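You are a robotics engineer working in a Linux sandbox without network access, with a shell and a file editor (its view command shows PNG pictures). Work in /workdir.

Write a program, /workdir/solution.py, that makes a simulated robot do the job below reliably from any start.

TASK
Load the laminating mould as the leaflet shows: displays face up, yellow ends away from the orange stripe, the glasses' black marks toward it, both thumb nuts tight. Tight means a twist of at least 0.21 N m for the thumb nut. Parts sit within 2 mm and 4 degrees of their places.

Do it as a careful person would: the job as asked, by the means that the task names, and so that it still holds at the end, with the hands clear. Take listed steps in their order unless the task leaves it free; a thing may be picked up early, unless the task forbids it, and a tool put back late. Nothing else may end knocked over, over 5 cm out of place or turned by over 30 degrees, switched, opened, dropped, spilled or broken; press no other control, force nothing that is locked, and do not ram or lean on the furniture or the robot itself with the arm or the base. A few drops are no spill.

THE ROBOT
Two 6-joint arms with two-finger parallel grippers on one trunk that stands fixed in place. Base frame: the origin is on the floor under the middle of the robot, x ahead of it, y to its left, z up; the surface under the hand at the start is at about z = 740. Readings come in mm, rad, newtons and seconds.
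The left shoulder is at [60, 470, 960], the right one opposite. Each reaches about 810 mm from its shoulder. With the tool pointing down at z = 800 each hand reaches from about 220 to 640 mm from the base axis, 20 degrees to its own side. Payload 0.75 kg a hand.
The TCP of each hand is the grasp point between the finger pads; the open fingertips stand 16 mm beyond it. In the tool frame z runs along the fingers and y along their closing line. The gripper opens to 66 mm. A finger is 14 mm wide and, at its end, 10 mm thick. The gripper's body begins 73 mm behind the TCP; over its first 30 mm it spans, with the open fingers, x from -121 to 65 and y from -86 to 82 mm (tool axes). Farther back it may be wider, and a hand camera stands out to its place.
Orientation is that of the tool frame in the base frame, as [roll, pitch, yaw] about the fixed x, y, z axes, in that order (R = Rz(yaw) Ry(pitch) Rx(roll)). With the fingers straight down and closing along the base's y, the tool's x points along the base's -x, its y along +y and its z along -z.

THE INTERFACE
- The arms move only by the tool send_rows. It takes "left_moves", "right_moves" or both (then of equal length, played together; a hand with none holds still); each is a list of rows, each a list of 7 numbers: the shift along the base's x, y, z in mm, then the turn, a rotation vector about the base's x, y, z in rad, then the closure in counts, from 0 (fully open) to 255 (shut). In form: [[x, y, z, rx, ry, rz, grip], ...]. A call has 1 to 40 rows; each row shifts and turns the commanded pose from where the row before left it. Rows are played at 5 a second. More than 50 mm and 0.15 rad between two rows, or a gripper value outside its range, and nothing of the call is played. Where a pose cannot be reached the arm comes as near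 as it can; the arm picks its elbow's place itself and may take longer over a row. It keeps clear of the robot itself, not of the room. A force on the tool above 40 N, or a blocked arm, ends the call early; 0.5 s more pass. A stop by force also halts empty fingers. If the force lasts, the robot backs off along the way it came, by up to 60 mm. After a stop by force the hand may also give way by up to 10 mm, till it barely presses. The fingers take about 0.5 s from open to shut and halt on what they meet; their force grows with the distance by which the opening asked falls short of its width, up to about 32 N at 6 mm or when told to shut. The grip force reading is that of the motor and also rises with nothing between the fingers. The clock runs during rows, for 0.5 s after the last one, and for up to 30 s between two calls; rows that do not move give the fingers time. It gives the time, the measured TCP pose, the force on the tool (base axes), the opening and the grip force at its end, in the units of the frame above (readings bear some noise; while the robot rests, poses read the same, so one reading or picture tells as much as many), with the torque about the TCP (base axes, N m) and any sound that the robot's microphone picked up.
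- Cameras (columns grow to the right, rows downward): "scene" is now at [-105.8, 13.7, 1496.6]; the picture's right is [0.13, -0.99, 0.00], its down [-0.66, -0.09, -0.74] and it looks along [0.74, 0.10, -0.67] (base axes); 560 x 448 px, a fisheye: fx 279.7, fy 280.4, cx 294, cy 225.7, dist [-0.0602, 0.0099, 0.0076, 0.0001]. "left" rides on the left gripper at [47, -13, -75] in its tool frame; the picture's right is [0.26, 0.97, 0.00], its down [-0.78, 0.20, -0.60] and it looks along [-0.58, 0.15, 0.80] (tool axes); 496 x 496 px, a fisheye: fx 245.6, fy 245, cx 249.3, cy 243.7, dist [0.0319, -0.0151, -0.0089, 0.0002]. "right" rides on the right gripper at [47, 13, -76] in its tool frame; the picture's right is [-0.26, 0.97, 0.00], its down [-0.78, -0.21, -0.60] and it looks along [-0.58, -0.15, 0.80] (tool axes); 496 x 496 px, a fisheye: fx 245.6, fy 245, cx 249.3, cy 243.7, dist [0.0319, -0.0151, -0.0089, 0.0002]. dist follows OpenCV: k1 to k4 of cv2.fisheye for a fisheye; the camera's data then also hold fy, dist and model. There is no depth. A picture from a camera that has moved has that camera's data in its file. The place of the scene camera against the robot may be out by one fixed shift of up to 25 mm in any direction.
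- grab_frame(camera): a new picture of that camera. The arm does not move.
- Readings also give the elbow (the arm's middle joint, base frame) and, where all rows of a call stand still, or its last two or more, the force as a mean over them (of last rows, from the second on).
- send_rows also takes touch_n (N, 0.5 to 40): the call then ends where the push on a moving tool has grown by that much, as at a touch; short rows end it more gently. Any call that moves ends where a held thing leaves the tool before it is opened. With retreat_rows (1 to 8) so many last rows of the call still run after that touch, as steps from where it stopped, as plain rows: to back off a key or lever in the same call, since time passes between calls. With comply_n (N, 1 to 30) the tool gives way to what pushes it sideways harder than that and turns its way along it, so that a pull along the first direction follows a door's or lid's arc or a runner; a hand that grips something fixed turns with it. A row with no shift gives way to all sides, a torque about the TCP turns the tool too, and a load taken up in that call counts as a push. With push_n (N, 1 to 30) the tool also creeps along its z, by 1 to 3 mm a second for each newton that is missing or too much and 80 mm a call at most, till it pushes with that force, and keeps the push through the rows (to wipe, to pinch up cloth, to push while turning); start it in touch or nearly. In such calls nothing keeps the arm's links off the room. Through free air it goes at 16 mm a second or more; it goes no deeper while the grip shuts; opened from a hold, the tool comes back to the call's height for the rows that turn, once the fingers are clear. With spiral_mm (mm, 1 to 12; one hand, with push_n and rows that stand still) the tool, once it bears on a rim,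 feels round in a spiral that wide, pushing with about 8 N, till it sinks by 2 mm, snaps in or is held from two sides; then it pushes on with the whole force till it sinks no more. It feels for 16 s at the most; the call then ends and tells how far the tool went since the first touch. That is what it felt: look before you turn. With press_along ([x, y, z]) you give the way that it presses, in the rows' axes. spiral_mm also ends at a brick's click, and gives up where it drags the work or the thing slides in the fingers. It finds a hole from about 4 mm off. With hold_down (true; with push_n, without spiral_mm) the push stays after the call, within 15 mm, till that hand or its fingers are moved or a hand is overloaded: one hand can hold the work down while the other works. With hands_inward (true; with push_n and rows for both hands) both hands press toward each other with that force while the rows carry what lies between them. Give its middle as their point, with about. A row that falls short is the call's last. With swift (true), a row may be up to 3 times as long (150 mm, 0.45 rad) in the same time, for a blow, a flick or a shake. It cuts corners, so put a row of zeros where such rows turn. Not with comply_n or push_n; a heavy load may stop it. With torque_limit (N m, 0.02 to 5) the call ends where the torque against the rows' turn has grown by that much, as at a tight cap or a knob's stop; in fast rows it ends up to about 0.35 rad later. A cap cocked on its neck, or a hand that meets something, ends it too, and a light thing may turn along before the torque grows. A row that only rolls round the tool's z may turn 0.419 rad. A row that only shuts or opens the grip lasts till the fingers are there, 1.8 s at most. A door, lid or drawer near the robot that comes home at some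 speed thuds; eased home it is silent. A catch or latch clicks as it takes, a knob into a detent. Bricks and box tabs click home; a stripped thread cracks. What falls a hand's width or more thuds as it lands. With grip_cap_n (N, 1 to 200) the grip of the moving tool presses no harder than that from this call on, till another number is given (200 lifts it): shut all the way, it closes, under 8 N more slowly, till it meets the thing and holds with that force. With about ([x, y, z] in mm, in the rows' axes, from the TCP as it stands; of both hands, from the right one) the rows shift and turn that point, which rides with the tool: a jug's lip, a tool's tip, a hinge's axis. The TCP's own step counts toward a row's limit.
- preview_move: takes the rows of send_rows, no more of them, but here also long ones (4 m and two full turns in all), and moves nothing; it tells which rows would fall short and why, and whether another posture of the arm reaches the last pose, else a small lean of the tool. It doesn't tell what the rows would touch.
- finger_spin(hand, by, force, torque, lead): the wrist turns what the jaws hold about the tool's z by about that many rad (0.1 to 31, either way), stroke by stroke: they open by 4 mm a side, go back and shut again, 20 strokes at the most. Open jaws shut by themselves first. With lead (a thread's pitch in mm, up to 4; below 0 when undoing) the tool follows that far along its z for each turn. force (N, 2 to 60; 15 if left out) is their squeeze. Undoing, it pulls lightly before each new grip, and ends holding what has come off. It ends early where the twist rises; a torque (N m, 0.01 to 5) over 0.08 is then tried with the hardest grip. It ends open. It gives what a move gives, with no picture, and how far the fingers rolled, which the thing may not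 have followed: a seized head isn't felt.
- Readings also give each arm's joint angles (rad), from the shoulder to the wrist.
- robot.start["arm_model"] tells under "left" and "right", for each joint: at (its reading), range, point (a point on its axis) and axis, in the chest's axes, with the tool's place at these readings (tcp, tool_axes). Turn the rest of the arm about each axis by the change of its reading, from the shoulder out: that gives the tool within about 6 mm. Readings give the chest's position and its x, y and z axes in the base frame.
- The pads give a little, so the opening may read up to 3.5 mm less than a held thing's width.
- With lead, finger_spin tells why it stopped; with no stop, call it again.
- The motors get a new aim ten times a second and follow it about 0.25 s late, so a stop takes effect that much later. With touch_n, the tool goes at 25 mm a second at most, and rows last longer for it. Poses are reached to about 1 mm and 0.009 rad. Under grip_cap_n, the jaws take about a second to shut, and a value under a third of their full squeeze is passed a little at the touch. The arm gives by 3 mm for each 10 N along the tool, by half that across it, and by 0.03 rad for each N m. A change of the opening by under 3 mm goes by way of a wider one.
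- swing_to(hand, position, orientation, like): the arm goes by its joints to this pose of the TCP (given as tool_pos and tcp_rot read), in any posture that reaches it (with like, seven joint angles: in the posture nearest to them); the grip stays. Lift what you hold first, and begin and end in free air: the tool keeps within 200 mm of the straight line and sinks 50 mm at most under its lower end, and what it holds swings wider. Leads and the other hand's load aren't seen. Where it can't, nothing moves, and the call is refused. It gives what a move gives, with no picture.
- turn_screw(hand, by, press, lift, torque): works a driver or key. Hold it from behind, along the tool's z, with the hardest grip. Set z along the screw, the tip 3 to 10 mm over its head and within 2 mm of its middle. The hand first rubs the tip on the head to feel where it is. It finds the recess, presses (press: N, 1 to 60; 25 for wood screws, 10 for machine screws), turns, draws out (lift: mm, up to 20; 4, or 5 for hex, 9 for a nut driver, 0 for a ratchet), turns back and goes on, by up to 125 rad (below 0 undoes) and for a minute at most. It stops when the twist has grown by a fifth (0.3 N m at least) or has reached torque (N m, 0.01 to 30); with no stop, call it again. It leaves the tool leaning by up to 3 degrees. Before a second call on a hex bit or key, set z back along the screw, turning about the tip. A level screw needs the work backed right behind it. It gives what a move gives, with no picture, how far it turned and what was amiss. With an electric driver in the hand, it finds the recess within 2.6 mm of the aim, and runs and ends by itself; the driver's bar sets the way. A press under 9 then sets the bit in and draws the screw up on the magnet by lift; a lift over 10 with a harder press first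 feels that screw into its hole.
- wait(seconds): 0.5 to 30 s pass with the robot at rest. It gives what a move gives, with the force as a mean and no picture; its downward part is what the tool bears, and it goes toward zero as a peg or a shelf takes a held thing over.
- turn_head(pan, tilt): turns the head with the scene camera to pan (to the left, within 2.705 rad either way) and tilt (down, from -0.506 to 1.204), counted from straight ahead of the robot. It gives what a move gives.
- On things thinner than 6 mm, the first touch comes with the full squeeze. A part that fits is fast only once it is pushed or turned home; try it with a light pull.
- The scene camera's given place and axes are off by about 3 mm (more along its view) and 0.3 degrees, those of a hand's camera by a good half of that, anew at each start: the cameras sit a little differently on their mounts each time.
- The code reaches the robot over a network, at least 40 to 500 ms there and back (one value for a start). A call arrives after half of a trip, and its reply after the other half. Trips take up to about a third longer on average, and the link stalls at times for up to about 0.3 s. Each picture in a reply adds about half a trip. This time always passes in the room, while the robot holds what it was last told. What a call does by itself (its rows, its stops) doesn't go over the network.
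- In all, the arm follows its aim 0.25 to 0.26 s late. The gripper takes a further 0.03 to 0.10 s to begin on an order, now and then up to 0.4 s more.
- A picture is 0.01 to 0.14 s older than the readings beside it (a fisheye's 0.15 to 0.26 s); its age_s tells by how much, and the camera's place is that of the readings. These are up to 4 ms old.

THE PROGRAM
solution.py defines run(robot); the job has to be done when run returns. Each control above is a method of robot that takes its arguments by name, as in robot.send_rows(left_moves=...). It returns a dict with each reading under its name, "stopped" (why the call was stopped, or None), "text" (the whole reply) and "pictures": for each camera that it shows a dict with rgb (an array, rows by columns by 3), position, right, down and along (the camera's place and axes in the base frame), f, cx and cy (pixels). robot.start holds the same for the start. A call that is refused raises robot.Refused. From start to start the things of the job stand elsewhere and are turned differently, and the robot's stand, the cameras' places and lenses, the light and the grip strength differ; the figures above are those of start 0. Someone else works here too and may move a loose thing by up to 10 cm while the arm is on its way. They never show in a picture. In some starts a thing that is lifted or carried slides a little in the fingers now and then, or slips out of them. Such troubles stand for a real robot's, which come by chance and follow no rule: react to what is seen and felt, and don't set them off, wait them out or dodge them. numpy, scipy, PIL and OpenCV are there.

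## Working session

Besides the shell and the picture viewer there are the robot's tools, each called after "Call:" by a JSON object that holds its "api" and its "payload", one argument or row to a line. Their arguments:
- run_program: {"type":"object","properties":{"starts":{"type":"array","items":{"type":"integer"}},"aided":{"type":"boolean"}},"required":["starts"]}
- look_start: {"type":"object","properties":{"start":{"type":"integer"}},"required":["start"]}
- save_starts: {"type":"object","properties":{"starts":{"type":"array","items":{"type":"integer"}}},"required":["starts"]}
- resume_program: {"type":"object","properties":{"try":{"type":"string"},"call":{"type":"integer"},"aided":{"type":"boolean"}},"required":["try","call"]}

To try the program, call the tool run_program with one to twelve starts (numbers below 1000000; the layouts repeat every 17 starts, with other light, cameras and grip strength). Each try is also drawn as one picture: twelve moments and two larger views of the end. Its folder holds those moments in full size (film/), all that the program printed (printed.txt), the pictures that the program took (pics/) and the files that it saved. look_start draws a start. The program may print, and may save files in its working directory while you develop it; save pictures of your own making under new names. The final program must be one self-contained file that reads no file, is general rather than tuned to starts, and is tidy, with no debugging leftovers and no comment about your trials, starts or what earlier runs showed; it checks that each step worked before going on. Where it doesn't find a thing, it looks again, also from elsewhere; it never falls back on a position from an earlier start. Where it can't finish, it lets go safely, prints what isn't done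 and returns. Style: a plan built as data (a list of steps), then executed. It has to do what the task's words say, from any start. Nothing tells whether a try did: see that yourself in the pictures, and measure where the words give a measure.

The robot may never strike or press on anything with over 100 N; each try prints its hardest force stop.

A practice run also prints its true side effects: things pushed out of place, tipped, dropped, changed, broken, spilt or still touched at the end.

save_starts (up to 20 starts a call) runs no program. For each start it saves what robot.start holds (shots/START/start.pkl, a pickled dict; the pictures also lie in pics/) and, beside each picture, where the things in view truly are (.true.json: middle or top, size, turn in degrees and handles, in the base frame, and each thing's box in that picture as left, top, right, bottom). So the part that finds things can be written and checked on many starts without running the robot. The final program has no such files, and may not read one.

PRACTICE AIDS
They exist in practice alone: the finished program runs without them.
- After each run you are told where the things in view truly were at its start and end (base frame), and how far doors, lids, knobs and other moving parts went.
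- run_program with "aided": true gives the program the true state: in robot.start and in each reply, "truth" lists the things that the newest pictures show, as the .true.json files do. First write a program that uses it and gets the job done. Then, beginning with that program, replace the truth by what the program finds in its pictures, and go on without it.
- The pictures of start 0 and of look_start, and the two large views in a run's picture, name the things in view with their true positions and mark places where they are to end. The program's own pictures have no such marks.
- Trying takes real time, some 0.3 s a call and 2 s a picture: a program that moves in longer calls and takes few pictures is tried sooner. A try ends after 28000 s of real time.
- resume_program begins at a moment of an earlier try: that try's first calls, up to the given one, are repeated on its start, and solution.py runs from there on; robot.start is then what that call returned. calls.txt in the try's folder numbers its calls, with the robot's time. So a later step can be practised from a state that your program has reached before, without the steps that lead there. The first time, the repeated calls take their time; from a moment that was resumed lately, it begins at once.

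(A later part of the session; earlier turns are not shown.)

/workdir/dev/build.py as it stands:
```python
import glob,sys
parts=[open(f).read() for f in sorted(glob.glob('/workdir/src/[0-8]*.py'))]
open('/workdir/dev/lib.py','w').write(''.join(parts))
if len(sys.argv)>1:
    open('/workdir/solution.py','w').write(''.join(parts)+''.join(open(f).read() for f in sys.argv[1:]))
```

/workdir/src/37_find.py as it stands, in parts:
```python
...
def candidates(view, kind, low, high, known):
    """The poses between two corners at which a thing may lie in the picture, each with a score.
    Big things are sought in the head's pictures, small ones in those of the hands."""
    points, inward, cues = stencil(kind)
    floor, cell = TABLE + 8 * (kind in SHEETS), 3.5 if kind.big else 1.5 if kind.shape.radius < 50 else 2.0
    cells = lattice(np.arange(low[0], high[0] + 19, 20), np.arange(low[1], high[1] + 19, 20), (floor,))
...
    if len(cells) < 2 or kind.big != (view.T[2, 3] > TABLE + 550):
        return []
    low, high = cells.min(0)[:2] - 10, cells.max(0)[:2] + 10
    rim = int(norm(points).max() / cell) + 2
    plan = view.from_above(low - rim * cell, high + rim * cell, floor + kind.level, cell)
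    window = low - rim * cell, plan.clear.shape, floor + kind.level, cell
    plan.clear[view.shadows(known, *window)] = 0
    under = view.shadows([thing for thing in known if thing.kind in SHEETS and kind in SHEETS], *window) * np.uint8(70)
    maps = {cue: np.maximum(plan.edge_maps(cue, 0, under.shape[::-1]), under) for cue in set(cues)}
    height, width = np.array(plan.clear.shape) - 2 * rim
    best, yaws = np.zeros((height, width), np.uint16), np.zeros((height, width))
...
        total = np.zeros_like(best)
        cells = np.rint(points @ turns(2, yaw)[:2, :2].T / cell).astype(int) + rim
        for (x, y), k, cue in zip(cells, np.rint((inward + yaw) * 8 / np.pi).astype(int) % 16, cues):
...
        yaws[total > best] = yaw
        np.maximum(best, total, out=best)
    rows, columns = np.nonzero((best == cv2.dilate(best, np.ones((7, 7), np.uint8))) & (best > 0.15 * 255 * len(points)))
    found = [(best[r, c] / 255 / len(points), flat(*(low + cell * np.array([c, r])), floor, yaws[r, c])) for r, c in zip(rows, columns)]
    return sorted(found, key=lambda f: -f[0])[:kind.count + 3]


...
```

View /workdir/pics/a.png

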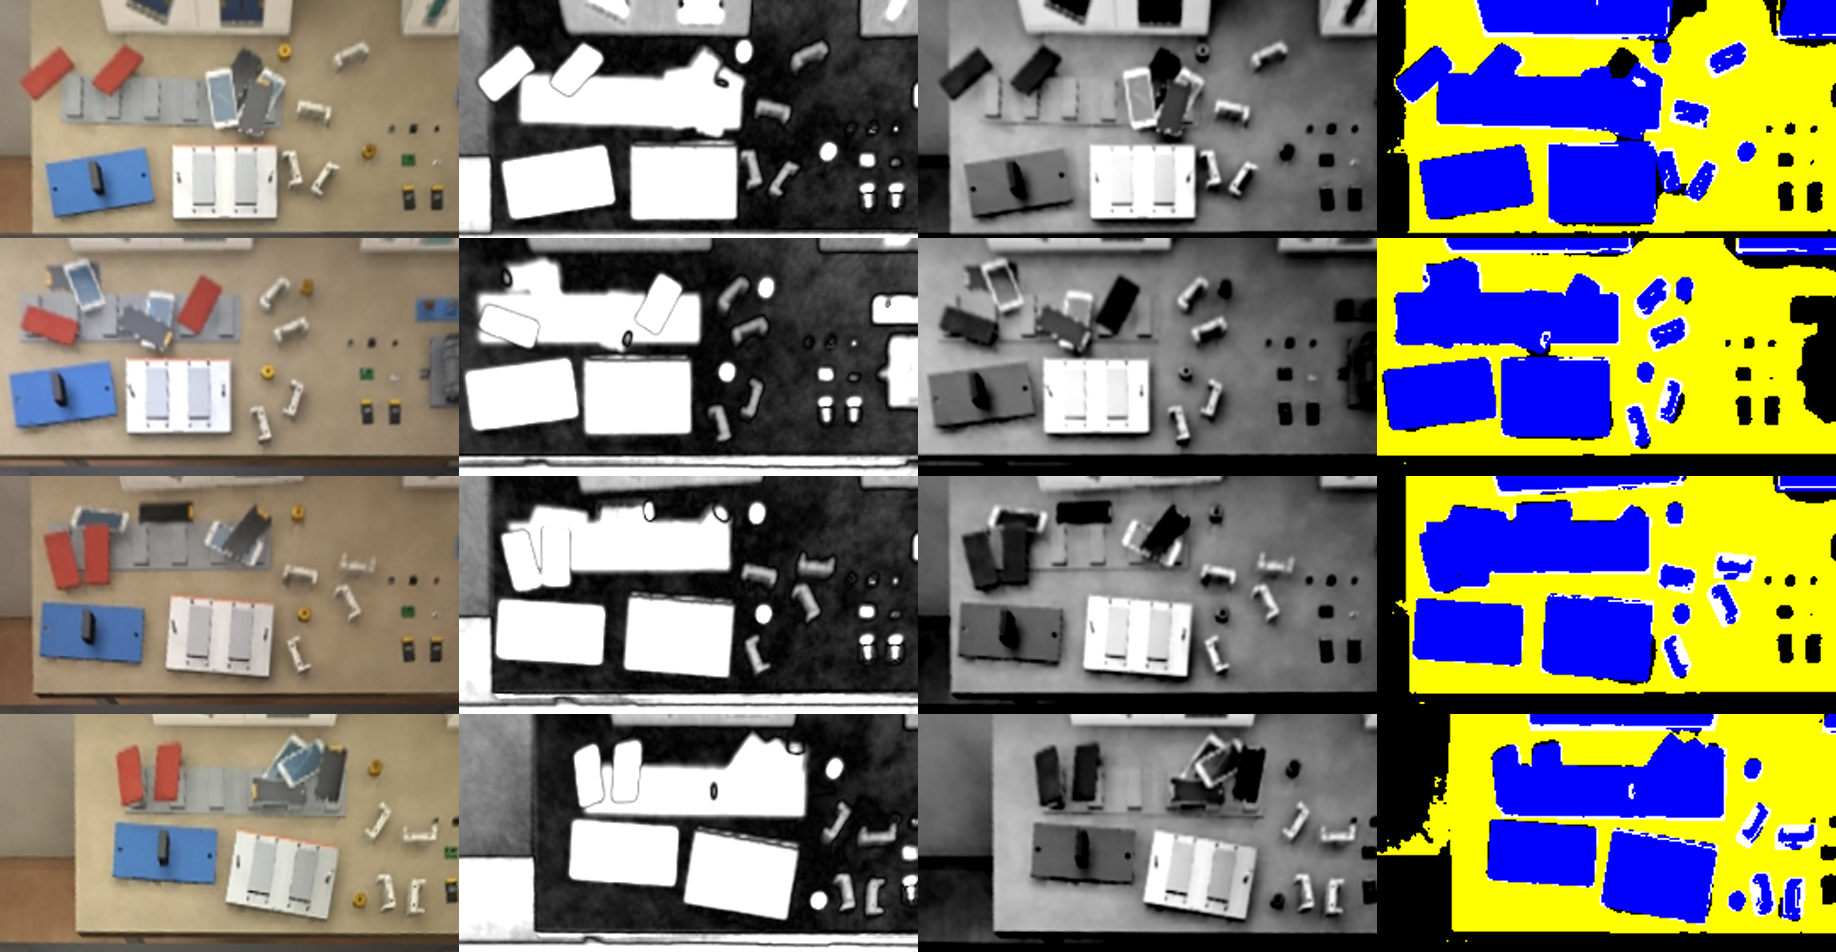

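```bash
cd /workdir && sed -i 's/\[:kind.count + 3\]/[:kind.count + 3 + 10 * under.any()]/' src/37_find.py && python dev/build.py; cd dev; export OMP_NUM_THREADS=1 OPENBLAS_NUM_THREADS=1; python t23.py 9 v | grep display
```

```text
best display 0.78 [492.24 -43.62 750.66] [0.78 0.12 0.43 0.21 0.1  0.34 0.28 0.43]
best display 0.43 [512.88 147.64 738.88] [0.12 0.43 0.21 0.1  0.32 0.38 0.43]
best display 0.63 [525.65 -46.36 749.26] [0.43 0.63 0.48 0.41 0.42 0.4  0.41 0.45 0.45 0.21 0.43 0.51 0.48 0.23 0.32 0.33 0.39 0.42]
9 boards 2 worst 2.1 t 2 29 low ['display 0.43', 'thumb nut 0.55'] ['MISS display [571.0, -7.0, 752.0] 60']
```

```bash
cd /workdir && wc -l src/* dev/*.py && cat src/00* src/10_math.py src/20_solids.py src/25_parts.py
```

```text
    89 src/10_math.py
   116 src/20_solids.py
   104 src/25_parts.py
   104 src/30_view.py
    43 src/32_fingers.py
   144 src/35_fit.py
    57 src/37_find.py
    88 src/40_linkage.py
    98 src/45_belief.py
   207 src/50_arm.py
    82 src/55_ground.py
   134 src/60_bench.py
   137 src/62_guess.py
    45 src/65_stock.py
    74 dev/aid.py
    84 dev/ba.py
     5 dev/build.py
    35 dev/cache.py
    31 dev/e1.py
    46 dev/e2.py
    38 dev/e3.py
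    14 dev/e4.py
     8 dev/e5.py
    20 dev/head.py
    38 dev/kin.py
    17 dev/layouts.py
  1448 dev/lib.py
    40 dev/reach.py
    19 dev/rec.py
    22 dev/replay.py
    13 dev/sv.py
    26 dev/t1.py
    20 dev/t10.py
    33 dev/t11.py
    34 dev/t12.py
     5 dev/t13.py
    17 dev/t14.py
    13 dev/t15.py
    21 dev/t16.py
    12 dev/t17.py
     8 dev/t18.py
    11 dev/t19.py
    44 dev/t2.py
     6 dev/t20.py
     6 dev/t21.py
    12 dev/t22.py
    25 dev/t23.py
    18 dev/t24.py
    12 dev/t25.py
     7 dev/t26.py
    10 dev/t27.py
    36 dev/t3.py
    17 dev/t4.py
    28 dev/t5.py
    18 dev/t6.py
    25 dev/t7.py
    12 dev/t8.py
    33 dev/t9.py
    24 dev/u.py
    15 dev/v.py
  3948 total
import functools
import itertools
from dataclasses import dataclass, field

import cv2
import numpy as np
from scipy.spatial.transform import Rotation

TABLE, OPEN = 740.0, 66.0
LOW, HIGH = np.array([240.0, -520.0]), np.array([760.0, 560.0])     # corners of the table's working part
HANDS = ("left", "right")
DOWN = np.diag([-1.0, 1.0, -1.0])


# ---------------------------------------------------------------- rigid motions

def rot(v):
    return cv2.Rodrigues(np.array(v, float))[0]


def rotvec(R):
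    return Rotation.from_matrix(R).as_rotvec()


def pose(R=None, p=(0, 0, 0)):
    T = np.eye(4)
    if R is not None:
        T[:3, :3] = R
    T[:3, 3] = p
    return T


def shift(x=0.0, y=0.0, z=0.0):
    return pose(None, (x, y, z))


def flat(x, y, z, yaw=0.0):
    return pose(rot((0, 0, yaw)), (x, y, z))


def inv(T):
    return pose(T[:3, :3].T, -T[:3, :3].T @ T[:3, 3])


def apply(T, points):
    return np.asarray(points, float) @ T[:3, :3].T + T[:3, 3]


def nudge(d):
    """The pose made of the shift d[:3] and the turn d[3:]."""
    return pose(rot(d[3:]), d[:3])


def between(A, B):
    """The d for which A @ nudge(d) is B."""
    D = inv(A) @ B
    return np.r_[D[:3, 3], rotvec(D[:3, :3])]


def adjoint(T):
    """Carries a small nudge of the frame T over to the frame in which T is given."""
    R = T[:3, :3]
    return np.block([[R, np.cross(T[:3, 3], R.T).T], [np.zeros((3, 3)), R]])


def yaw_of(T):
    return np.arctan2(T[1, 0], T[0, 0])


def tilt_of(T):
    return np.arccos(np.clip(T[2, 2], -1, 1))


def wrap(angle):
    return (angle + np.pi) % (2 * np.pi) - np.pi


def unit(v):
    return v / np.maximum(np.linalg.norm(v, axis=-1, keepdims=True), 1e-9)


def norm(v):
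    return np.linalg.norm(v, axis=-1)


def spread(mm, degrees):
    """Covariance of a pose from its standard deviations."""
    return np.diag(np.r_[np.ones(3) * mm, np.radians(np.ones(3) * degrees)] ** 2)


# ---------------------------------------------------------------- solid models

# What rises from outside to inside at an edge: any colour, or one mix of red, green and blue.
ANY, RED, BLUE, YELLOW, LIGHT, DARK = range(6)
MIXES = np.array([[0, 0, 0], [1, -1, 0], [-1.5, 0, 1.5], [0.75, 0.75, -1.5], [0.2, 0.3, 0.5], [-0.33, -0.33, -0.33]], np.float32)


def rect(x0, x1, y0, y1):
    return np.array([[x0, y0], [x1, y0], [x1, y1], [x0, y1]], float)


def disc(x, y, radius, sides=16):
    a = np.arange(sides) * 2 * np.pi / sides
    return np.c_[x + radius * np.cos(a), y + radius * np.sin(a)]


def rounded(hx, hy, radius, steps=4, x=0.0, y=0.0):
    """Outline of a rectangle with round corners, anticlockwise."""
    points = []
    for k, (sx, sy) in enumerate(((1, 1), (-1, 1), (-1, -1), (1, -1))):
        for a in (k + np.arange(steps + 1) / steps) * np.pi / 2:
            points.append([x + sx * (hx - radius) + radius * np.cos(a),
                           y + sy * (hy - radius) + radius * np.sin(a)])
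    return np.array(points)


def at_height(outline, z):
    return np.c_[outline, np.full(len(outline), float(z))]


class Solid:
    """A convex body between two outlines. Its edges are (from, to, normal, normal, outline only, cue)."""

    def __init__(self, low, z0, z1, high=None, edges="top side foot", cue=ANY):
        a, b = at_height(low, z0), at_height(low if high is None else high, z1)
        a2, b2 = np.roll(a, -1, 0), np.roll(b, -1, 0)
        sides = unit(np.cross(b2 - a, b - a2))
        sides *= np.sign(((a - np.r_[a, b].mean(0)) * sides).sum(1))[:, None]
        up = np.array([0, 0, 1.0])
        self.points = np.r_[a, b]
        normals = np.r_[sides, [up, -up]]
        self.planes = np.c_[normals, (self.points @ normals.T).max(0)]
        self.edges = []
        for i, n in enumerate(sides):
            if "top" in edges or "rim" in edges:
                self.edges.append((b[i], b2[i], up, n, "rim" in edges, cue))
            if "foot" in edges:
                self.edges.append((a[i], a2[i], -up, n, False, cue))
            if "side" in edges:
                self.edges.append((a[i], b[i], sides[i - 1], n, sides[i - 1] @ n > 0.6, cue))


def drawn(outline, z, cue=ANY, sides=None):
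    """Edges of a mark on a level face."""
    p, up = at_height(outline, z), np.array([0, 0, 1.0])
    return [(p[i], p[(i + 1) % len(p)], up, up, False, cue) for i in sides or range(len(p))]


class Shape:
    """Solids and marks, with sample points along their edges."""

    def __init__(self, solids, marks=(), step=2.0, counts=None):
        self.solids = solids
        self.planes = np.vstack([s.planes for s in solids])
        self.starts = np.cumsum([0] + [len(s.planes) for s in solids[:-1]])
        self.corners = np.vstack([s.points for s in solids])
        self.centre = (self.corners.min(0) + self.corners.max(0)) / 2
        self.radius = norm(self.corners - self.centre).max()
        edges = [e for s in solids for e in s.edges] + list(marks)
        if not edges:
            return
        a, b, n1, n2, outline = (np.array([e[k] for e in edges]) for k in range(5))
        self.counts = np.ceil(norm(b - a) / step).astype(int) if counts is None else counts
        self.edge = np.repeat(np.arange(len(edges)), self.counts)
        t = np.concatenate([(np.arange(n) + 0.5) / n for n in self.counts])
        i = self.edge
        self.points = a[i] + t[:, None] * (b - a)[i]
        self.along = unit(b - a)[i]
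        self.length = (norm(b - a) / self.counts)[i]
        self.n1, self.n2, self.outline = n1[i], n2[i], outline[i]
        self.cue = np.array([e[5] for e in edges])[i]
        self.marked = (self.n1 * self.n2).sum(1) > 0.9999
        self.outward = unit(np.where(self.marked[:, None], np.cross(self.along, self.n1), self.n1 + self.n2))
        into1, into2 = np.cross(self.along, self.n1), np.cross(self.along, self.n2)
        into1 *= -np.sign((into1 * self.n2).sum(1))[:, None]
        into2 *= -np.sign((into2 * self.n1).sum(1))[:, None]
        covered = [self.depth(self.points + 0.2 * (n + into)) > 0 for n, into in ((self.n1, into1), (self.n2, into2))]
        beyond = [self.depth(self.points - 0.2 * (n + into)) > 0 for n, into in ((self.n1, into1), (self.n2, into2))]
        standing = self.depth(self.points + 0.2 * self.outward) > 0
        seam = (covered[0] & beyond[1] | covered[1] & beyond[0]) & ~standing
        self.real = self.marked | ~(seam | covered[0] & covered[1])
        self.hollow = standing & ~self.marked

    def depth(self, points):
        """How far each point lies inside the body (negative outside)."""
        out = points @ self.planes[:, :3].T - self.planes[:, 3]
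        return -np.maximum.reduceat(out, self.starts, axis=1).min(1)

    def hides(self, eye, points, margin=-0.1):
        """Whether the body, grown by the margin, lies between the eye and each point."""
        room = self.planes[:, 3] + margin - self.planes[:, :3] @ eye
        slope = (points - eye) @ self.planes[:, :3].T
        t = room / np.where(np.abs(slope) < 1e-9, 1e-9, slope)
        enter = np.maximum.reduceat(np.where(slope < 0, t, 0), self.starts, axis=1)
        leave = np.minimum.reduceat(np.where(slope >= 0, t, 1), self.starts, axis=1)
        return (enter < np.minimum(leave, 1)).any(1)

    def visible(self, eye):
        """Indices of the edge samples that face the eye and that the body itself does not hide."""
        sight = unit(eye - self.points)
        f1, f2 = (sight * self.n1).sum(1), (sight * self.n2).sum(1)
        facing = np.where(self.hollow, (f1 > 0) | (f2 > 0), np.where(self.outline, f1 * f2 < 0, (f1 > 0) | (f2 > 0)))
        i = np.flatnonzero(self.real & facing)
        return i[~self.hides(eye, self.points[i])]


# ---------------------------------------------------------------- the parts (mm; z = 0 is the underside)

# The mould's x runs along its long side, its y toward the orange stripe.
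DECK, BED, BAY, PIN_Y, STUD_X, STUD_TOP = 14.0, 24.0, 48.0, 70.35, 104.0, 53.0


def mould_shape():
    solids = [Solid(rect(-119, 119, -84.2, 84.2), 3.3, DECK, cue=BLUE)]
    for side in (-1, 1):
        x = side * BAY
        solids.append(Solid(rect(x - 24.9, x + 24.9, -55.9, 55.9), DECK, BED))
        solids.append(Solid(disc(side * STUD_X, 0, 3.95), DECK, 52.5, edges="rim side foot"))
        for pin in itertools.product((x - 22, x + 22), (-PIN_Y, PIN_Y)):
            solids.append(Solid(disc(*pin, 2.95, 12), DECK, 22.5, edges="side foot"))
            solids.append(Solid(disc(*pin, 2.95, 12), 22.5, 26.5, disc(*pin, 1.2, 12), edges="side rim"))
    return Shape(solids, drawn(rect(-119, 119, 79, 84.2), DECK, YELLOW, [0]))


def guide_shape():
    """The origin lies between the two holes; the arms point along y."""
    solids = [Solid(rect(-37, 37, -7, 7.2), 0, 18.6, cue=LIGHT),
              Solid(rect(-29.4, 29.4, 2.8, 7.2), 18.6, 21.6, rect(-29.4, 29.4, 2.8, 3.55))]
    for side in (-1, 1):
        arm, ridge = (rect(*sorted((side * inner, side * 37)), 7.2, 21.1) for inner in (29.4, 31.8))
        solids += [Solid(arm, 0, 18.6, cue=LIGHT), Solid(arm, 18.6, 21.7, ridge, cue=LIGHT)]
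    return Shape(solids, drawn(disc(-22, 0, 3.43), 18.6, DARK) + drawn(disc(22, 0, 3.43), 18.6, DARK), step=1.5)


def plate_shape():
    solids = [Solid(rect(-118, 118, -62, 62), 6, 12, cue=BLUE, edges="top side"),
              Solid(rounded(9.7, 31.8, 2, 2), 12, 37.8, edges="rim foot", cue=DARK)]
    solids += [Solid(rect(x - 27, x + 27, -54, 54), 0, 6, edges="") for x in (-BAY, BAY)]
    return Shape(solids, drawn(disc(-STUD_X, 0, 4.84), 12) + drawn(disc(STUD_X, 0, 4.84), 12))


def nut_shape():
    solids = [Solid(disc(0, 0, 15, 12), 4.7, 16, cue=YELLOW), Solid(disc(0, 0, 8, 12), 0, 4.7, edges="")]
    return Shape(solids, drawn(disc(0, 0, 4.5, 12), 16, DARK), step=1.5)


def rest_shape():
    ribs = [Solid(rect(x - 16.5, x + 16.5, -45, 45), 3.5, 11) for x in 88.5 * (np.arange(6) - 2.5)]
    return Shape([Solid(rect(-258, 258, -55, 55), 0, 3.5, cue=BLUE, edges="top")] + ribs, step=3.0)


def pad_shape():
    return Shape([Solid(SHEET, 0, 4, edges="rim foot", cue=RED)], step=1.5)


def display_shape():
    """The yellow end lies toward -y."""
    marks = drawn(rounded(28, 62.3, 5.3), 2, DARK) + drawn(rect(-15.3, 15.3, -62.4, -54.8), 2, YELLOW)
    return Shape([Solid(SHEET, 0, 2, edges="")], marks + drawn(disc(0, 55.5, 2.1, 8), 2, LIGHT), step=1.5)


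def glass_shape():
    """The black mark lies toward +y."""
    marks = drawn(rect(-25.6, 25.6, -50.3, 50.5), 1, DARK) + drawn(rect(-6.7, 6.7, 55.6, 58), 1, DARK)
    return Shape([Solid(SHEET, 0, 1, edges="rim", cue=LIGHT)], marks, step=1.5)


def board_shape():
    """A leaflet board. Its foot runs along x and it leans back toward y."""
    foot = rect(-211, 211, 0, 2)
    return Shape([Solid(foot, 2, 265, foot + [0, 147], edges="top side")], drawn(foot, 2, LIGHT, [0]), step=5.0)


def swatch(x, y, z, cue, contrast, beside):
    """A mark that tells one end from the other: points on it, points beside it, and how they differ."""
    on = np.array([[u, y, z] for u in x])
    return on, on + beside, MIXES[cue] / contrast


@dataclass(eq=False)
class Kind:
    name: str
    shape: Shape
    count: int
    level: float            # the height of the edges by which it is found
    turned: tuple           # the range of turns in which it has to be sought
    mark: tuple = None      # what tells one end from the other

    @property
    def height(self):
        return self.shape.corners[:, 2].max()

    @property
    def big(self):
        return self.shape.radius > 100


SHEET, ANY_WAY, EITHER_WAY = rounded(29, 63, 6.4), (0, 2 * np.pi), (0, np.pi)
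BOARD = Kind("leaflet", board_shape(), 2, 2.0, (-1.9, -1.25))
REST = Kind("sheet rest", rest_shape(), 1, 7.0, EITHER_WAY)
MOULD = Kind("mould", mould_shape(), 1, DECK, ANY_WAY, swatch(range(-110, 111, 20), 81.6, DECK, RED, 20, (0, -12, 0)))
GUIDE = Kind("end guide", guide_shape(), 4, 18.6, ANY_WAY)
PAD = Kind("pad", pad_shape(), 2, 4.0, EITHER_WAY)
DISPLAY = Kind("display", display_shape(), 2, 2.0, ANY_WAY, swatch(range(-12, 13, 4), -58.6, 2, YELLOW, 60, (0, 9, 0)))
GLASS = Kind("glass", glass_shape(), 2, 1.0, EITHER_WAY, swatch(range(-4, 5, 2), 56.8, 1, DARK, 50, (14, 0, 0)))
PLATE = Kind("press plate", plate_shape(), 1, 12.0, EITHER_WAY)
NUT = Kind("thumb nut", nut_shape(), 2, 16.0, (0, np.pi / 6))
SHEETS = (PAD, DISPLAY, GLASS)
HALF_TURN = flat(0, 0, 0, np.pi)cat: 'src/00*': No such file or directory
```

```bash
cd /workdir && cat src/30_view.py src/32_fingers.py src/35_fit.py src/37_find.py
```

```text
# ---------------------------------------------------------------- pictures

class Image:
    """Colours, and where they show the table and not the robot."""

    def __init__(self, rgb, clear):
        self.rgb, self.clear, self.known_ridges = rgb, clear, {}

    @property
    @functools.lru_cache(24)
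    def smooth(self):
        return cv2.GaussianBlur(self.rgb.astype(np.float32), (0, 0), 0.6)

    def sample(self, pixels):
        grid = pixels.reshape(len(pixels), -1, 2).astype(np.float32)
        return cv2.remap(self.smooth, grid, None, cv2.INTER_LINEAR).reshape(pixels.shape[:-1] + (3,))

    def shows(self, pixels):
        h, w = self.clear.shape
        ij = np.rint(pixels).astype(int)
        return self.clear[np.clip(ij[..., 1], 0, h - 1), np.clip(ij[..., 0], 0, w - 1)] > 0

    def ridges(self, cue):
        """The pixels that lie on edges, with their strength and their inward direction."""
        if cue not in self.known_ridges:
            gx, gy = (cv2.Sobel(self.smooth, cv2.CV_32F, a, b) / 8 for a, b in ((1, 0), (0, 1)))
            if cue == ANY:
                xx, yy, xy = ((a * b) @ np.full(3, 1 / 3, np.float32) for a, b in ((gx, gx), (gy, gy), (gx, gy)))
                size, angle = np.sqrt(xx + yy), 0.5 * np.arctan2(2 * xy, xx - yy)
            else:
                gx, gy = gx @ MIXES[cue], gy @ MIXES[cue]
                size, angle = np.hypot(gx, gy), np.arctan2(gy, gx)
            x, y = np.meshgrid(*(np.arange(n, dtype=np.float32) for n in size.shape[::-1]))
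            ridge = (self.clear > 0) & (size > 1.2)
            for s in (1, -1):
                ridge &= size >= cv2.remap(size, x + s * np.cos(angle), y + s * np.sin(angle), cv2.INTER_LINEAR)
            self.known_ridges[cue] = np.c_[x[ridge], y[ridge]], size[ridge] ** 2 / (size[ridge] ** 2 + 4.0 ** 2), angle[ridge]
        return self.known_ridges[cue]

    def edge_maps(self, cue, corner, size, cell=1):
        """For each of 16 inward directions, how near each cell of a window lies to an edge of that direction (0 to 255)."""
        pixels, strength, angle = self.ridges(cue)
        cells = np.rint((pixels - corner) / cell).astype(int)
        inside = ((cells >= 0) & (cells < size)).all(1)
        (x, y), strength, angle = cells[inside].T, strength[inside], angle[inside] * 8 / np.pi
        count = 8 if cue == ANY else 16
        layers = np.zeros((count, size[1], size[0]), np.float32)
        for k in np.rint(angle) + np.array([[-1], [0], [1]]):
            np.add.at(layers, (k.astype(int) % count, y, x), np.float32(strength * np.clip(2.2 - 1.57 * np.abs(angle - k), 0, 1)))
        maps = [cv2.convertScaleAbs(cv2.GaussianBlur(layer, (7, 7), 1.3), alpha=830 / cell) for layer in layers]
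        return np.array(maps * (16 // count))


class View(Image):
    """One picture, with its lens. T is the camera's pose as read; camera() gives it as believed."""

    def __init__(self, picture, camera=None):
        rgb = np.asarray(picture["rgb"])
        super().__init__(rgb, np.zeros(rgb.shape[:2], np.uint8))
        self.camera = camera
        self.f = np.array([picture["f"], picture["fy"]], float)
        self.c = np.array([picture["cx"], picture["cy"]], float)
        self.k = np.array(picture["dist"], float)
        axes = np.array([picture["right"], picture["down"], picture["along"]]).T
        self.T = pose(Rotation.from_matrix(axes).as_matrix(), picture["position"])
        lit = cv2.convexHull(cv2.findNonZero(cv2.medianBlur((rgb.max(2) > 40).astype(np.uint8), 5)))
        cv2.circle(self.clear, tuple(int(v) for v in self.c), int(norm(lit[:, 0] - self.c).max()) - 4, 1, -1)
        self.clear[:3] = self.clear[-3:] = self.clear[:, :3] = self.clear[:, -3:] = 0

    def bend(self, angle):
        a = angle * angle
        return angle * (1 + a * (self.k[0] + a * (self.k[1] + a * (self.k[2] + a * self.k[3]))))

    def project(self, points):
        """Pixels of points that are given in the camera's frame."""
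        r = np.maximum(np.hypot(points[..., 0], points[..., 1]), 1e-9)
        scale = self.bend(np.minimum(np.arctan2(r, points[..., 2]), 1.45)) / r
        return points[..., :2] * scale[..., None] * self.f + self.c

    def locate(self, points):
        """Pixels of points that are given in the base frame."""
        return self.project(apply(inv(self.camera()[0]), points))

    def worth(self, points):
        """How well the picture shows each point: 0 if not at all or at a slant, more the nearer it is."""
        sights = points - self.camera()[0][:3, 3]
        return self.shows(self.locate(points)) * np.clip((-unit(sights)[:, 2] - 0.5) / 0.3, 0, 1) * 250 / norm(sights)

    def from_above(self, low, high, z, cell):
        """The level z between two corners as seen from above: columns run along x, rows along y."""
        x, y = np.meshgrid(np.arange(low[0], high[0], cell), np.arange(low[1], high[1], cell))
        pixels = self.locate(np.dstack([x, y, np.full_like(x, z)]))
        clear = cv2.erode(self.shows(pixels).astype(np.uint8), np.ones((3, 3), np.uint8))
        return Image(cv2.remap(self.rgb, pixels.astype(np.float32), None, cv2.INTER_LINEAR), clear)

    def shadows(self, things, low, size, z, cell):
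        """Where things appear in such a view from above."""
        mask, eye = np.zeros(size, np.uint8), self.camera()[0][:3, 3]
        for thing in things:
            sights = apply(thing.T, thing.shape.corners) - eye
            shadow = (eye + sights * (z - eye[2]) / np.minimum(sights[:, 2:], -20))[:, :2]
            cv2.fillConvexPoly(mask, cv2.convexHull(np.rint((shadow - low) / cell).astype(np.int32)), 1)
        return cv2.dilate(mask, np.ones((3, 3), np.uint8)) > 0

# ---------------------------------------------------------------- the gripper

# One finger in the tool frame, y counted outward from its half of the opening.
TIP_FRONT, TIP_BACK = np.array([9.3, 0.5, 18.1]), np.array([-0.7, 0.1, 17.0])
ROOT_BACK, RIDGE_FRONT = np.array([-26.2, 7.1, -53.6]), np.array([17.4, 20.8, -24.8])
FINGER_PARTS = [
    np.array([TIP_FRONT, TIP_BACK, TIP_FRONT + [0, 1, 0], TIP_BACK + [0, 1.5, 0], RIDGE_FRONT, ROOT_BACK,
              [18, 4, -25], [19, 26, -34], [19, 5, -54], [19, 28, -54], [-25, 28, -54], [-25, 7, -58]]),
    np.array([[19 + 10.5 * np.cos(a), y, -47 + 10.5 * np.sin(a)] for a in np.arange(12) * np.pi / 6 for y in (6, 28)]),
    np.array(list(itertools.product((-20, 19.5), (6.5, 31), (-73, -52))), float),
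]


def on_finger(points, side, gap):
    return points * [1, side, 1] + [0, side * gap / 2, 0]


def mask_gripper(view, eye, gap):
    """Takes the gripper out of a hand camera's picture; eye is the camera's pose in the tool frame."""
    covered = np.zeros_like(view.clear)
    for part in FINGER_PARTS:
        pairs = np.array(list(itertools.combinations(part, 2)))
        for side in (1, -1):
            cloud = pairs[:, :1] + np.linspace(0, 1, 7)[:, None] * (pairs[:, 1:] - pairs[:, :1])
            pixels = view.project(apply(inv(eye), on_finger(cloud.reshape(-1, 3), side, gap)))
            cv2.fillConvexPoly(covered, cv2.convexHull(np.rint(pixels).astype(np.int32)), 1)
    a = np.linspace(0.5, 1.5, 40) * np.pi
    rail = view.project(np.c_[np.cos(a), np.sin(a), np.full(40, 0.05)] @ eye[:3, :3])
    cv2.fillPoly(covered, [np.rint(np.r_[rail, rail[::-1] + [0, 900]]).astype(np.int32)], 1)
    view.clear[cv2.dilate(covered, np.ones((9, 9), np.uint8)) > 0] = 0


def finger_lines(gap):
    """The sharp edges of both fingers, as a shape in the tool frame."""
    marks = []
    for side in (1, -1):
        for a, b, t0, t1 in ((TIP_FRONT, TIP_BACK, 0.2, 0.8), (TIP_BACK, ROOT_BACK, 0.03, 0.9), (TIP_FRONT, RIDGE_FRONT, 0.05, 0.75)):
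            ends = on_finger(np.array([a + t0 * (b - a), a + t1 * (b - a)]), side, gap)
            facing = unit(np.array([47, 0, -75]) - ends[0])
            marks.append((*ends, facing, facing, False, ANY))
    return Shape([Solid(rect(-1, 1, -1, 1), -300, -299, edges="")], marks, step=1.0)


# ---------------------------------------------------------------- fitting a shape to a picture

def unhidden(view, points, blockers):
    """Which of the points, given in the camera's frame, the picture shows."""
    keep = view.shows(view.project(points))
    for body, place, margin, beyond in blockers:
        back = inv(place)
        keep[keep] = ~body.hides(back[:3, 3], apply(back, points[keep] * (1 + beyond)), margin)
    return keep


class Edges:
    """The edge samples of a shape as they should appear, for its pose T in the camera's frame."""

    def __init__(self, view, shape, T, blockers=(), most=700):
        eye = inv(T)[:3, 3]
        i = shape.visible(eye)
        points = apply(T, shape.points[i])
        pixels = view.project(points)
        pick = np.flatnonzero(unhidden(view, points, blockers))
        stride = max(1.0, len(pick) / most)
        pick = pick[(np.arange(int(len(pick) / stride)) * stride).astype(int)]
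        self.index = i = i[pick]
        self.pixels, points = pixels[pick], points[pick]
        moved = np.stack([view.project(points + 0.01 * axis) - self.pixels for axis in T[:3, :3].T], 2) / 0.01
        self.flow = np.concatenate([moved, np.cross(shape.points[i][:, None], moved)], 2)
        along = np.einsum("nij,nj->ni", moved, shape.along[i])
        self.weight = np.minimum(norm(along) * shape.length[i] * stride, 8.0)
        self.along = unit(along)
        self.inward = self.along[:, ::-1] * [1, -1]
        outward = np.einsum("nij,nj->ni", moved, shape.outward[i])
        self.inward *= np.where((outward * self.inward).sum(1) > 0, -1, 1)[:, None]
        self.J = np.einsum("ni,nij->nj", self.inward, self.flow)
        sight = eye - shape.points[i]
        outline = (sight * shape.n1[i]).sum(1) * (sight * shape.n2[i]).sum(1) < 0
        self.cue = np.where(outline | shape.marked[i], shape.cue[i], ANY)

    def find(self, view, reach):
        """Offset and contrast of the likeliest edge of the picture across each sample."""
        s = np.arange(-reach - 0.75, reach + 0.76, 0.25)
        line = self.pixels[:, None] + s[:, None] * self.inward[:, None]
        profile = sum(view.sample(line + k * self.along[:, None]) for k in (-1, 0, 1)) / 3
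        step, s = profile[:, 4:] - profile[:, :-4], s[3:-3]
        size = np.where(self.cue[:, None] == ANY, norm(step) / 1.73, np.einsum("nkc,nc->nk", step, MIXES[self.cue]))
        a, b, c = size[:, :-2], size[:, 1:-1], size[:, 2:]
        rank = np.where((b >= a) & (b > c) & (b > 1.5), np.sqrt(np.abs(b)) * np.exp(-(s / reach) ** 2), 0)
        best = np.arange(len(rank)), rank.argmax(1)
        a, b, c = a[best], b[best], c[best]
        offset = s[best[1]] + 0.25 * np.clip(0.5 * (a - c) / np.minimum(a - 2 * b + c, -1e-6), -1, 1)
        return offset, np.where(rank[best] > 0, b, 0)


@dataclass
class Fit:
    T: np.ndarray           # pose in the camera's frame
    info: np.ndarray        # inverse covariance that the picture alone gives
    length: float           # of the edges that should be seen, in pixels
    support: float          # of those that were found
    cost: float             # squared distance from the prior, in standard deviations

    @property
    def share(self):
        return self.support / self.length


def search(view, shape, T, cov, blockers, keep=3):
    """The few poses near T at which the shape's edges lie best on those of the picture."""
    e = Edges(view, shape, T, blockers, most=220)
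    if len(e.index) < 8:
        return []
    random = np.random.default_rng(0)
    stiffness = e.J.T @ e.J / len(e.J)
    wander = np.sqrt(np.trace(stiffness @ cov))
    if wander < 1.0:
        return [T]
    prior = np.linalg.inv(cov)
    facing = np.rint(np.arctan2(e.inward[:, 1], e.inward[:, 0]) * 8 / np.pi).astype(int) % 16
    weight = e.weight / e.weight.sum() / 255
    flow = e.flow.astype(np.float32)
    corner = np.maximum(e.pixels.min(0) - 3 * wander - 6, -1).round()
    span = np.minimum(e.pixels.max(0) + 3 * wander + 6, view.clear.shape[::-1]) - corner

    @functools.cache
    def maps(cue, cell):
        return view.edge_maps(cue, corner, (span / cell).astype(int) + 2, cell)

    def score(d, blur):
        d, cell = d.astype(np.float32), round(blur / 1.3)
        x, y = (np.clip((e.pixels[:, k] - corner[k] + d @ flow[:, k].T) / cell + 0.5, 0, span[k] / cell + 1).astype(int) for k in (0, 1))
        total = -0.004 * ((d @ prior) * d).sum(1)
        for cue in np.unique(e.cue):
            k = e.cue == cue
            total += maps(cue, cell)[facing[k], y[:, k], x[:, k]] @ weight[k]
        return total

    def distinct(d, blur, count):
        d = d[np.argsort(-score(d, blur))[:400]]
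        chosen = []
        while len(d) and len(chosen) < count:
            chosen.append(d[0])
            d = d[(((d - d[0]) @ stiffness) * (d - d[0])).sum(1) > (0.6 * blur) ** 2]
        return np.array(chosen)

    blurs = [b for b in (5.0, 2.5, 1.3) if b < max(wander, 1.4)]
    d = random.standard_normal((int(np.clip(300 * wander, 600, 4000)), 6)) @ np.linalg.cholesky(cov).T * 1.2
    d[0] = 0
    for blur, count in zip(blurs, (24, 12, 8)[-len(blurs):]):
        d = distinct(d, blur, count)
        for size in (1.0, 0.7, 0.5, 0.35):
            steps = np.linalg.cholesky(np.linalg.inv(prior + 6 * stiffness / (size * 1.5 * blur) ** 2))
            tries = d[:, None] + random.standard_normal((len(d), 40, 6)) @ steps.T
            tries[:, 0] = d
            d = tries[np.arange(len(d)), score(tries.reshape(-1, 6), blur).reshape(len(d), -1).argmax(1)]
    return [T @ nudge(x) for x in distinct(d, 1.3, keep)]


def refine(view, shape, T, start, cov, blockers):
    """Draws the pose from start onto the nearest edges; T and cov are the prior."""
    prior, now = np.linalg.inv(cov), start
    for reach in (4.0, 3.0, 2.0, 1.5):
        e = Edges(view, shape, now, blockers)
        if len(e.index) < 8:
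            return None
        offset, contrast = e.find(view, reach)
        strength = contrast ** 2 / (contrast ** 2 + 5.0 ** 2)
        trust = e.weight / (3.0 + e.weight.sum() / 150) / 0.3 ** 2
        d, back = np.zeros(6), between(now, T)
        for _ in range(4):
            close = 1 / (1 + ((offset - e.J @ d) / (0.3 * reach)) ** 2)
            w = strength * close * trust
            info = e.J.T @ (e.J * w[:, None])
            d = np.linalg.solve(info + prior, e.J.T @ (w * offset) + prior @ back)
        now = now @ nudge(d)
    found = (strength * np.exp(-((offset - e.J @ d) / 1.0) ** 2) * e.weight).sum()
    back = between(T, now)
    return Fit(now, info, e.weight.sum(), found, back @ prior @ back)


def fit(view, shape, T, cov, blockers=()):
    """The best pose of the shape near T, or None where too little of it is in the picture."""
    fits = [refine(view, shape, T, start, cov, blockers) for start in search(view, shape, T, cov, blockers)]
    return max((f for f in fits if f), key=lambda f: f.share - 0.003 * f.cost, default=None)


# ---------------------------------------------------------------- finding shapes anywhere on the table

@functools.cache
def stencil(kind):
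    """Samples of the edges that a thing shows from above: places, inward directions and cues."""
    shape = kind.shape
    i = shape.visible(np.array([0, 0, 1e4]))
    i = i[(np.abs(shape.points[i, 2] - kind.level) < 4.5) & (np.abs(shape.along[i, 2]) < 0.1)]
    i = i if kind.big else i[shape.cue[i] != ANY]
    run = np.cumsum(shape.length[i])
    i = i[np.searchsorted(run, (np.arange(90) + 0.5) * run[-1] / 90)]
    return shape.points[i, :2], np.arctan2(-shape.outward[i, 1], -shape.outward[i, 0]), shape.cue[i]


def candidates(view, kind, low, high, known):
    """The poses between two corners at which a thing may lie in the picture, each with a score.
    Big things are sought in the head's pictures, small ones in those of the hands."""
    points, inward, cues = stencil(kind)
    floor, cell = TABLE + 8 * (kind in SHEETS), 3.5 if kind.big else 1.5 if kind.shape.radius < 50 else 2.0
    cells = lattice(np.arange(low[0], high[0] + 19, 20), np.arange(low[1], high[1] + 19, 20), (floor,))
    cells = cells[view.worth(cells) > (0 if kind.big else 0.35)]
    if len(cells) < 2 or kind.big != (view.T[2, 3] > TABLE + 550):
        return []
    low, high = cells.min(0)[:2] - 10, cells.max(0)[:2] + 10
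    rim = int(norm(points).max() / cell) + 2
    plan = view.from_above(low - rim * cell, high + rim * cell, floor + kind.level, cell)
    window = low - rim * cell, plan.clear.shape, floor + kind.level, cell
    plan.clear[view.shadows(known, *window)] = 0
    under = view.shadows([thing for thing in known if thing.kind in SHEETS and kind in SHEETS], *window) * np.uint8(70)
    maps = {cue: np.maximum(plan.edge_maps(cue, 0, under.shape[::-1]), under) for cue in set(cues)}
    height, width = np.array(plan.clear.shape) - 2 * rim
    best, yaws = np.zeros((height, width), np.uint16), np.zeros((height, width))
    for yaw in np.arange(*kind.turned, min(2.4 / rim, 0.17)):
        total = np.zeros_like(best)
        cells = np.rint(points @ turns(2, yaw)[:2, :2].T / cell).astype(int) + rim
        for (x, y), k, cue in zip(cells, np.rint((inward + yaw) * 8 / np.pi).astype(int) % 16, cues):
            total += maps[cue][k, y:y + height, x:x + width]
        yaws[total > best] = yaw
        np.maximum(best, total, out=best)
    rows, columns = np.nonzero((best == cv2.dilate(best, np.ones((7, 7), np.uint8))) & (best > 0.15 * 255 * len(points)))
    found = [(best[r, c] / 255 / len(points), flat(*(low + cell * np.array([c, r])), floor, yaws[r, c])) for r, c in zip(rows, columns)]
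    return sorted(found, key=lambda f: -f[0])[:kind.count + 3 + 10 * under.any()]


def facing(view, kind, T, blockers=()):
    """From 2, if the thing's mark is at the end where the pose T has it, to -2, if it is at the other."""
    on, beside, mix = kind.mark
    verdict = 0.0
    for sign, end in ((1, T), (-1, T @ HALF_TURN)):
        a, b = apply(end, on), apply(end, beside)
        keep = unhidden(view, a, blockers) & unhidden(view, b, blockers)
        if keep.sum() >= 3:
            near = np.array([view.project(apply(end, on[keep] + [0, y, 0])) for y in (-1.2, 0, 1.2)])
            contrast = np.median((view.sample(near) @ mix).max(0) - view.sample(view.project(b[keep])) @ mix)
            verdict += sign * np.clip(2 * contrast - 1, -1, 1)
    return verdict
```

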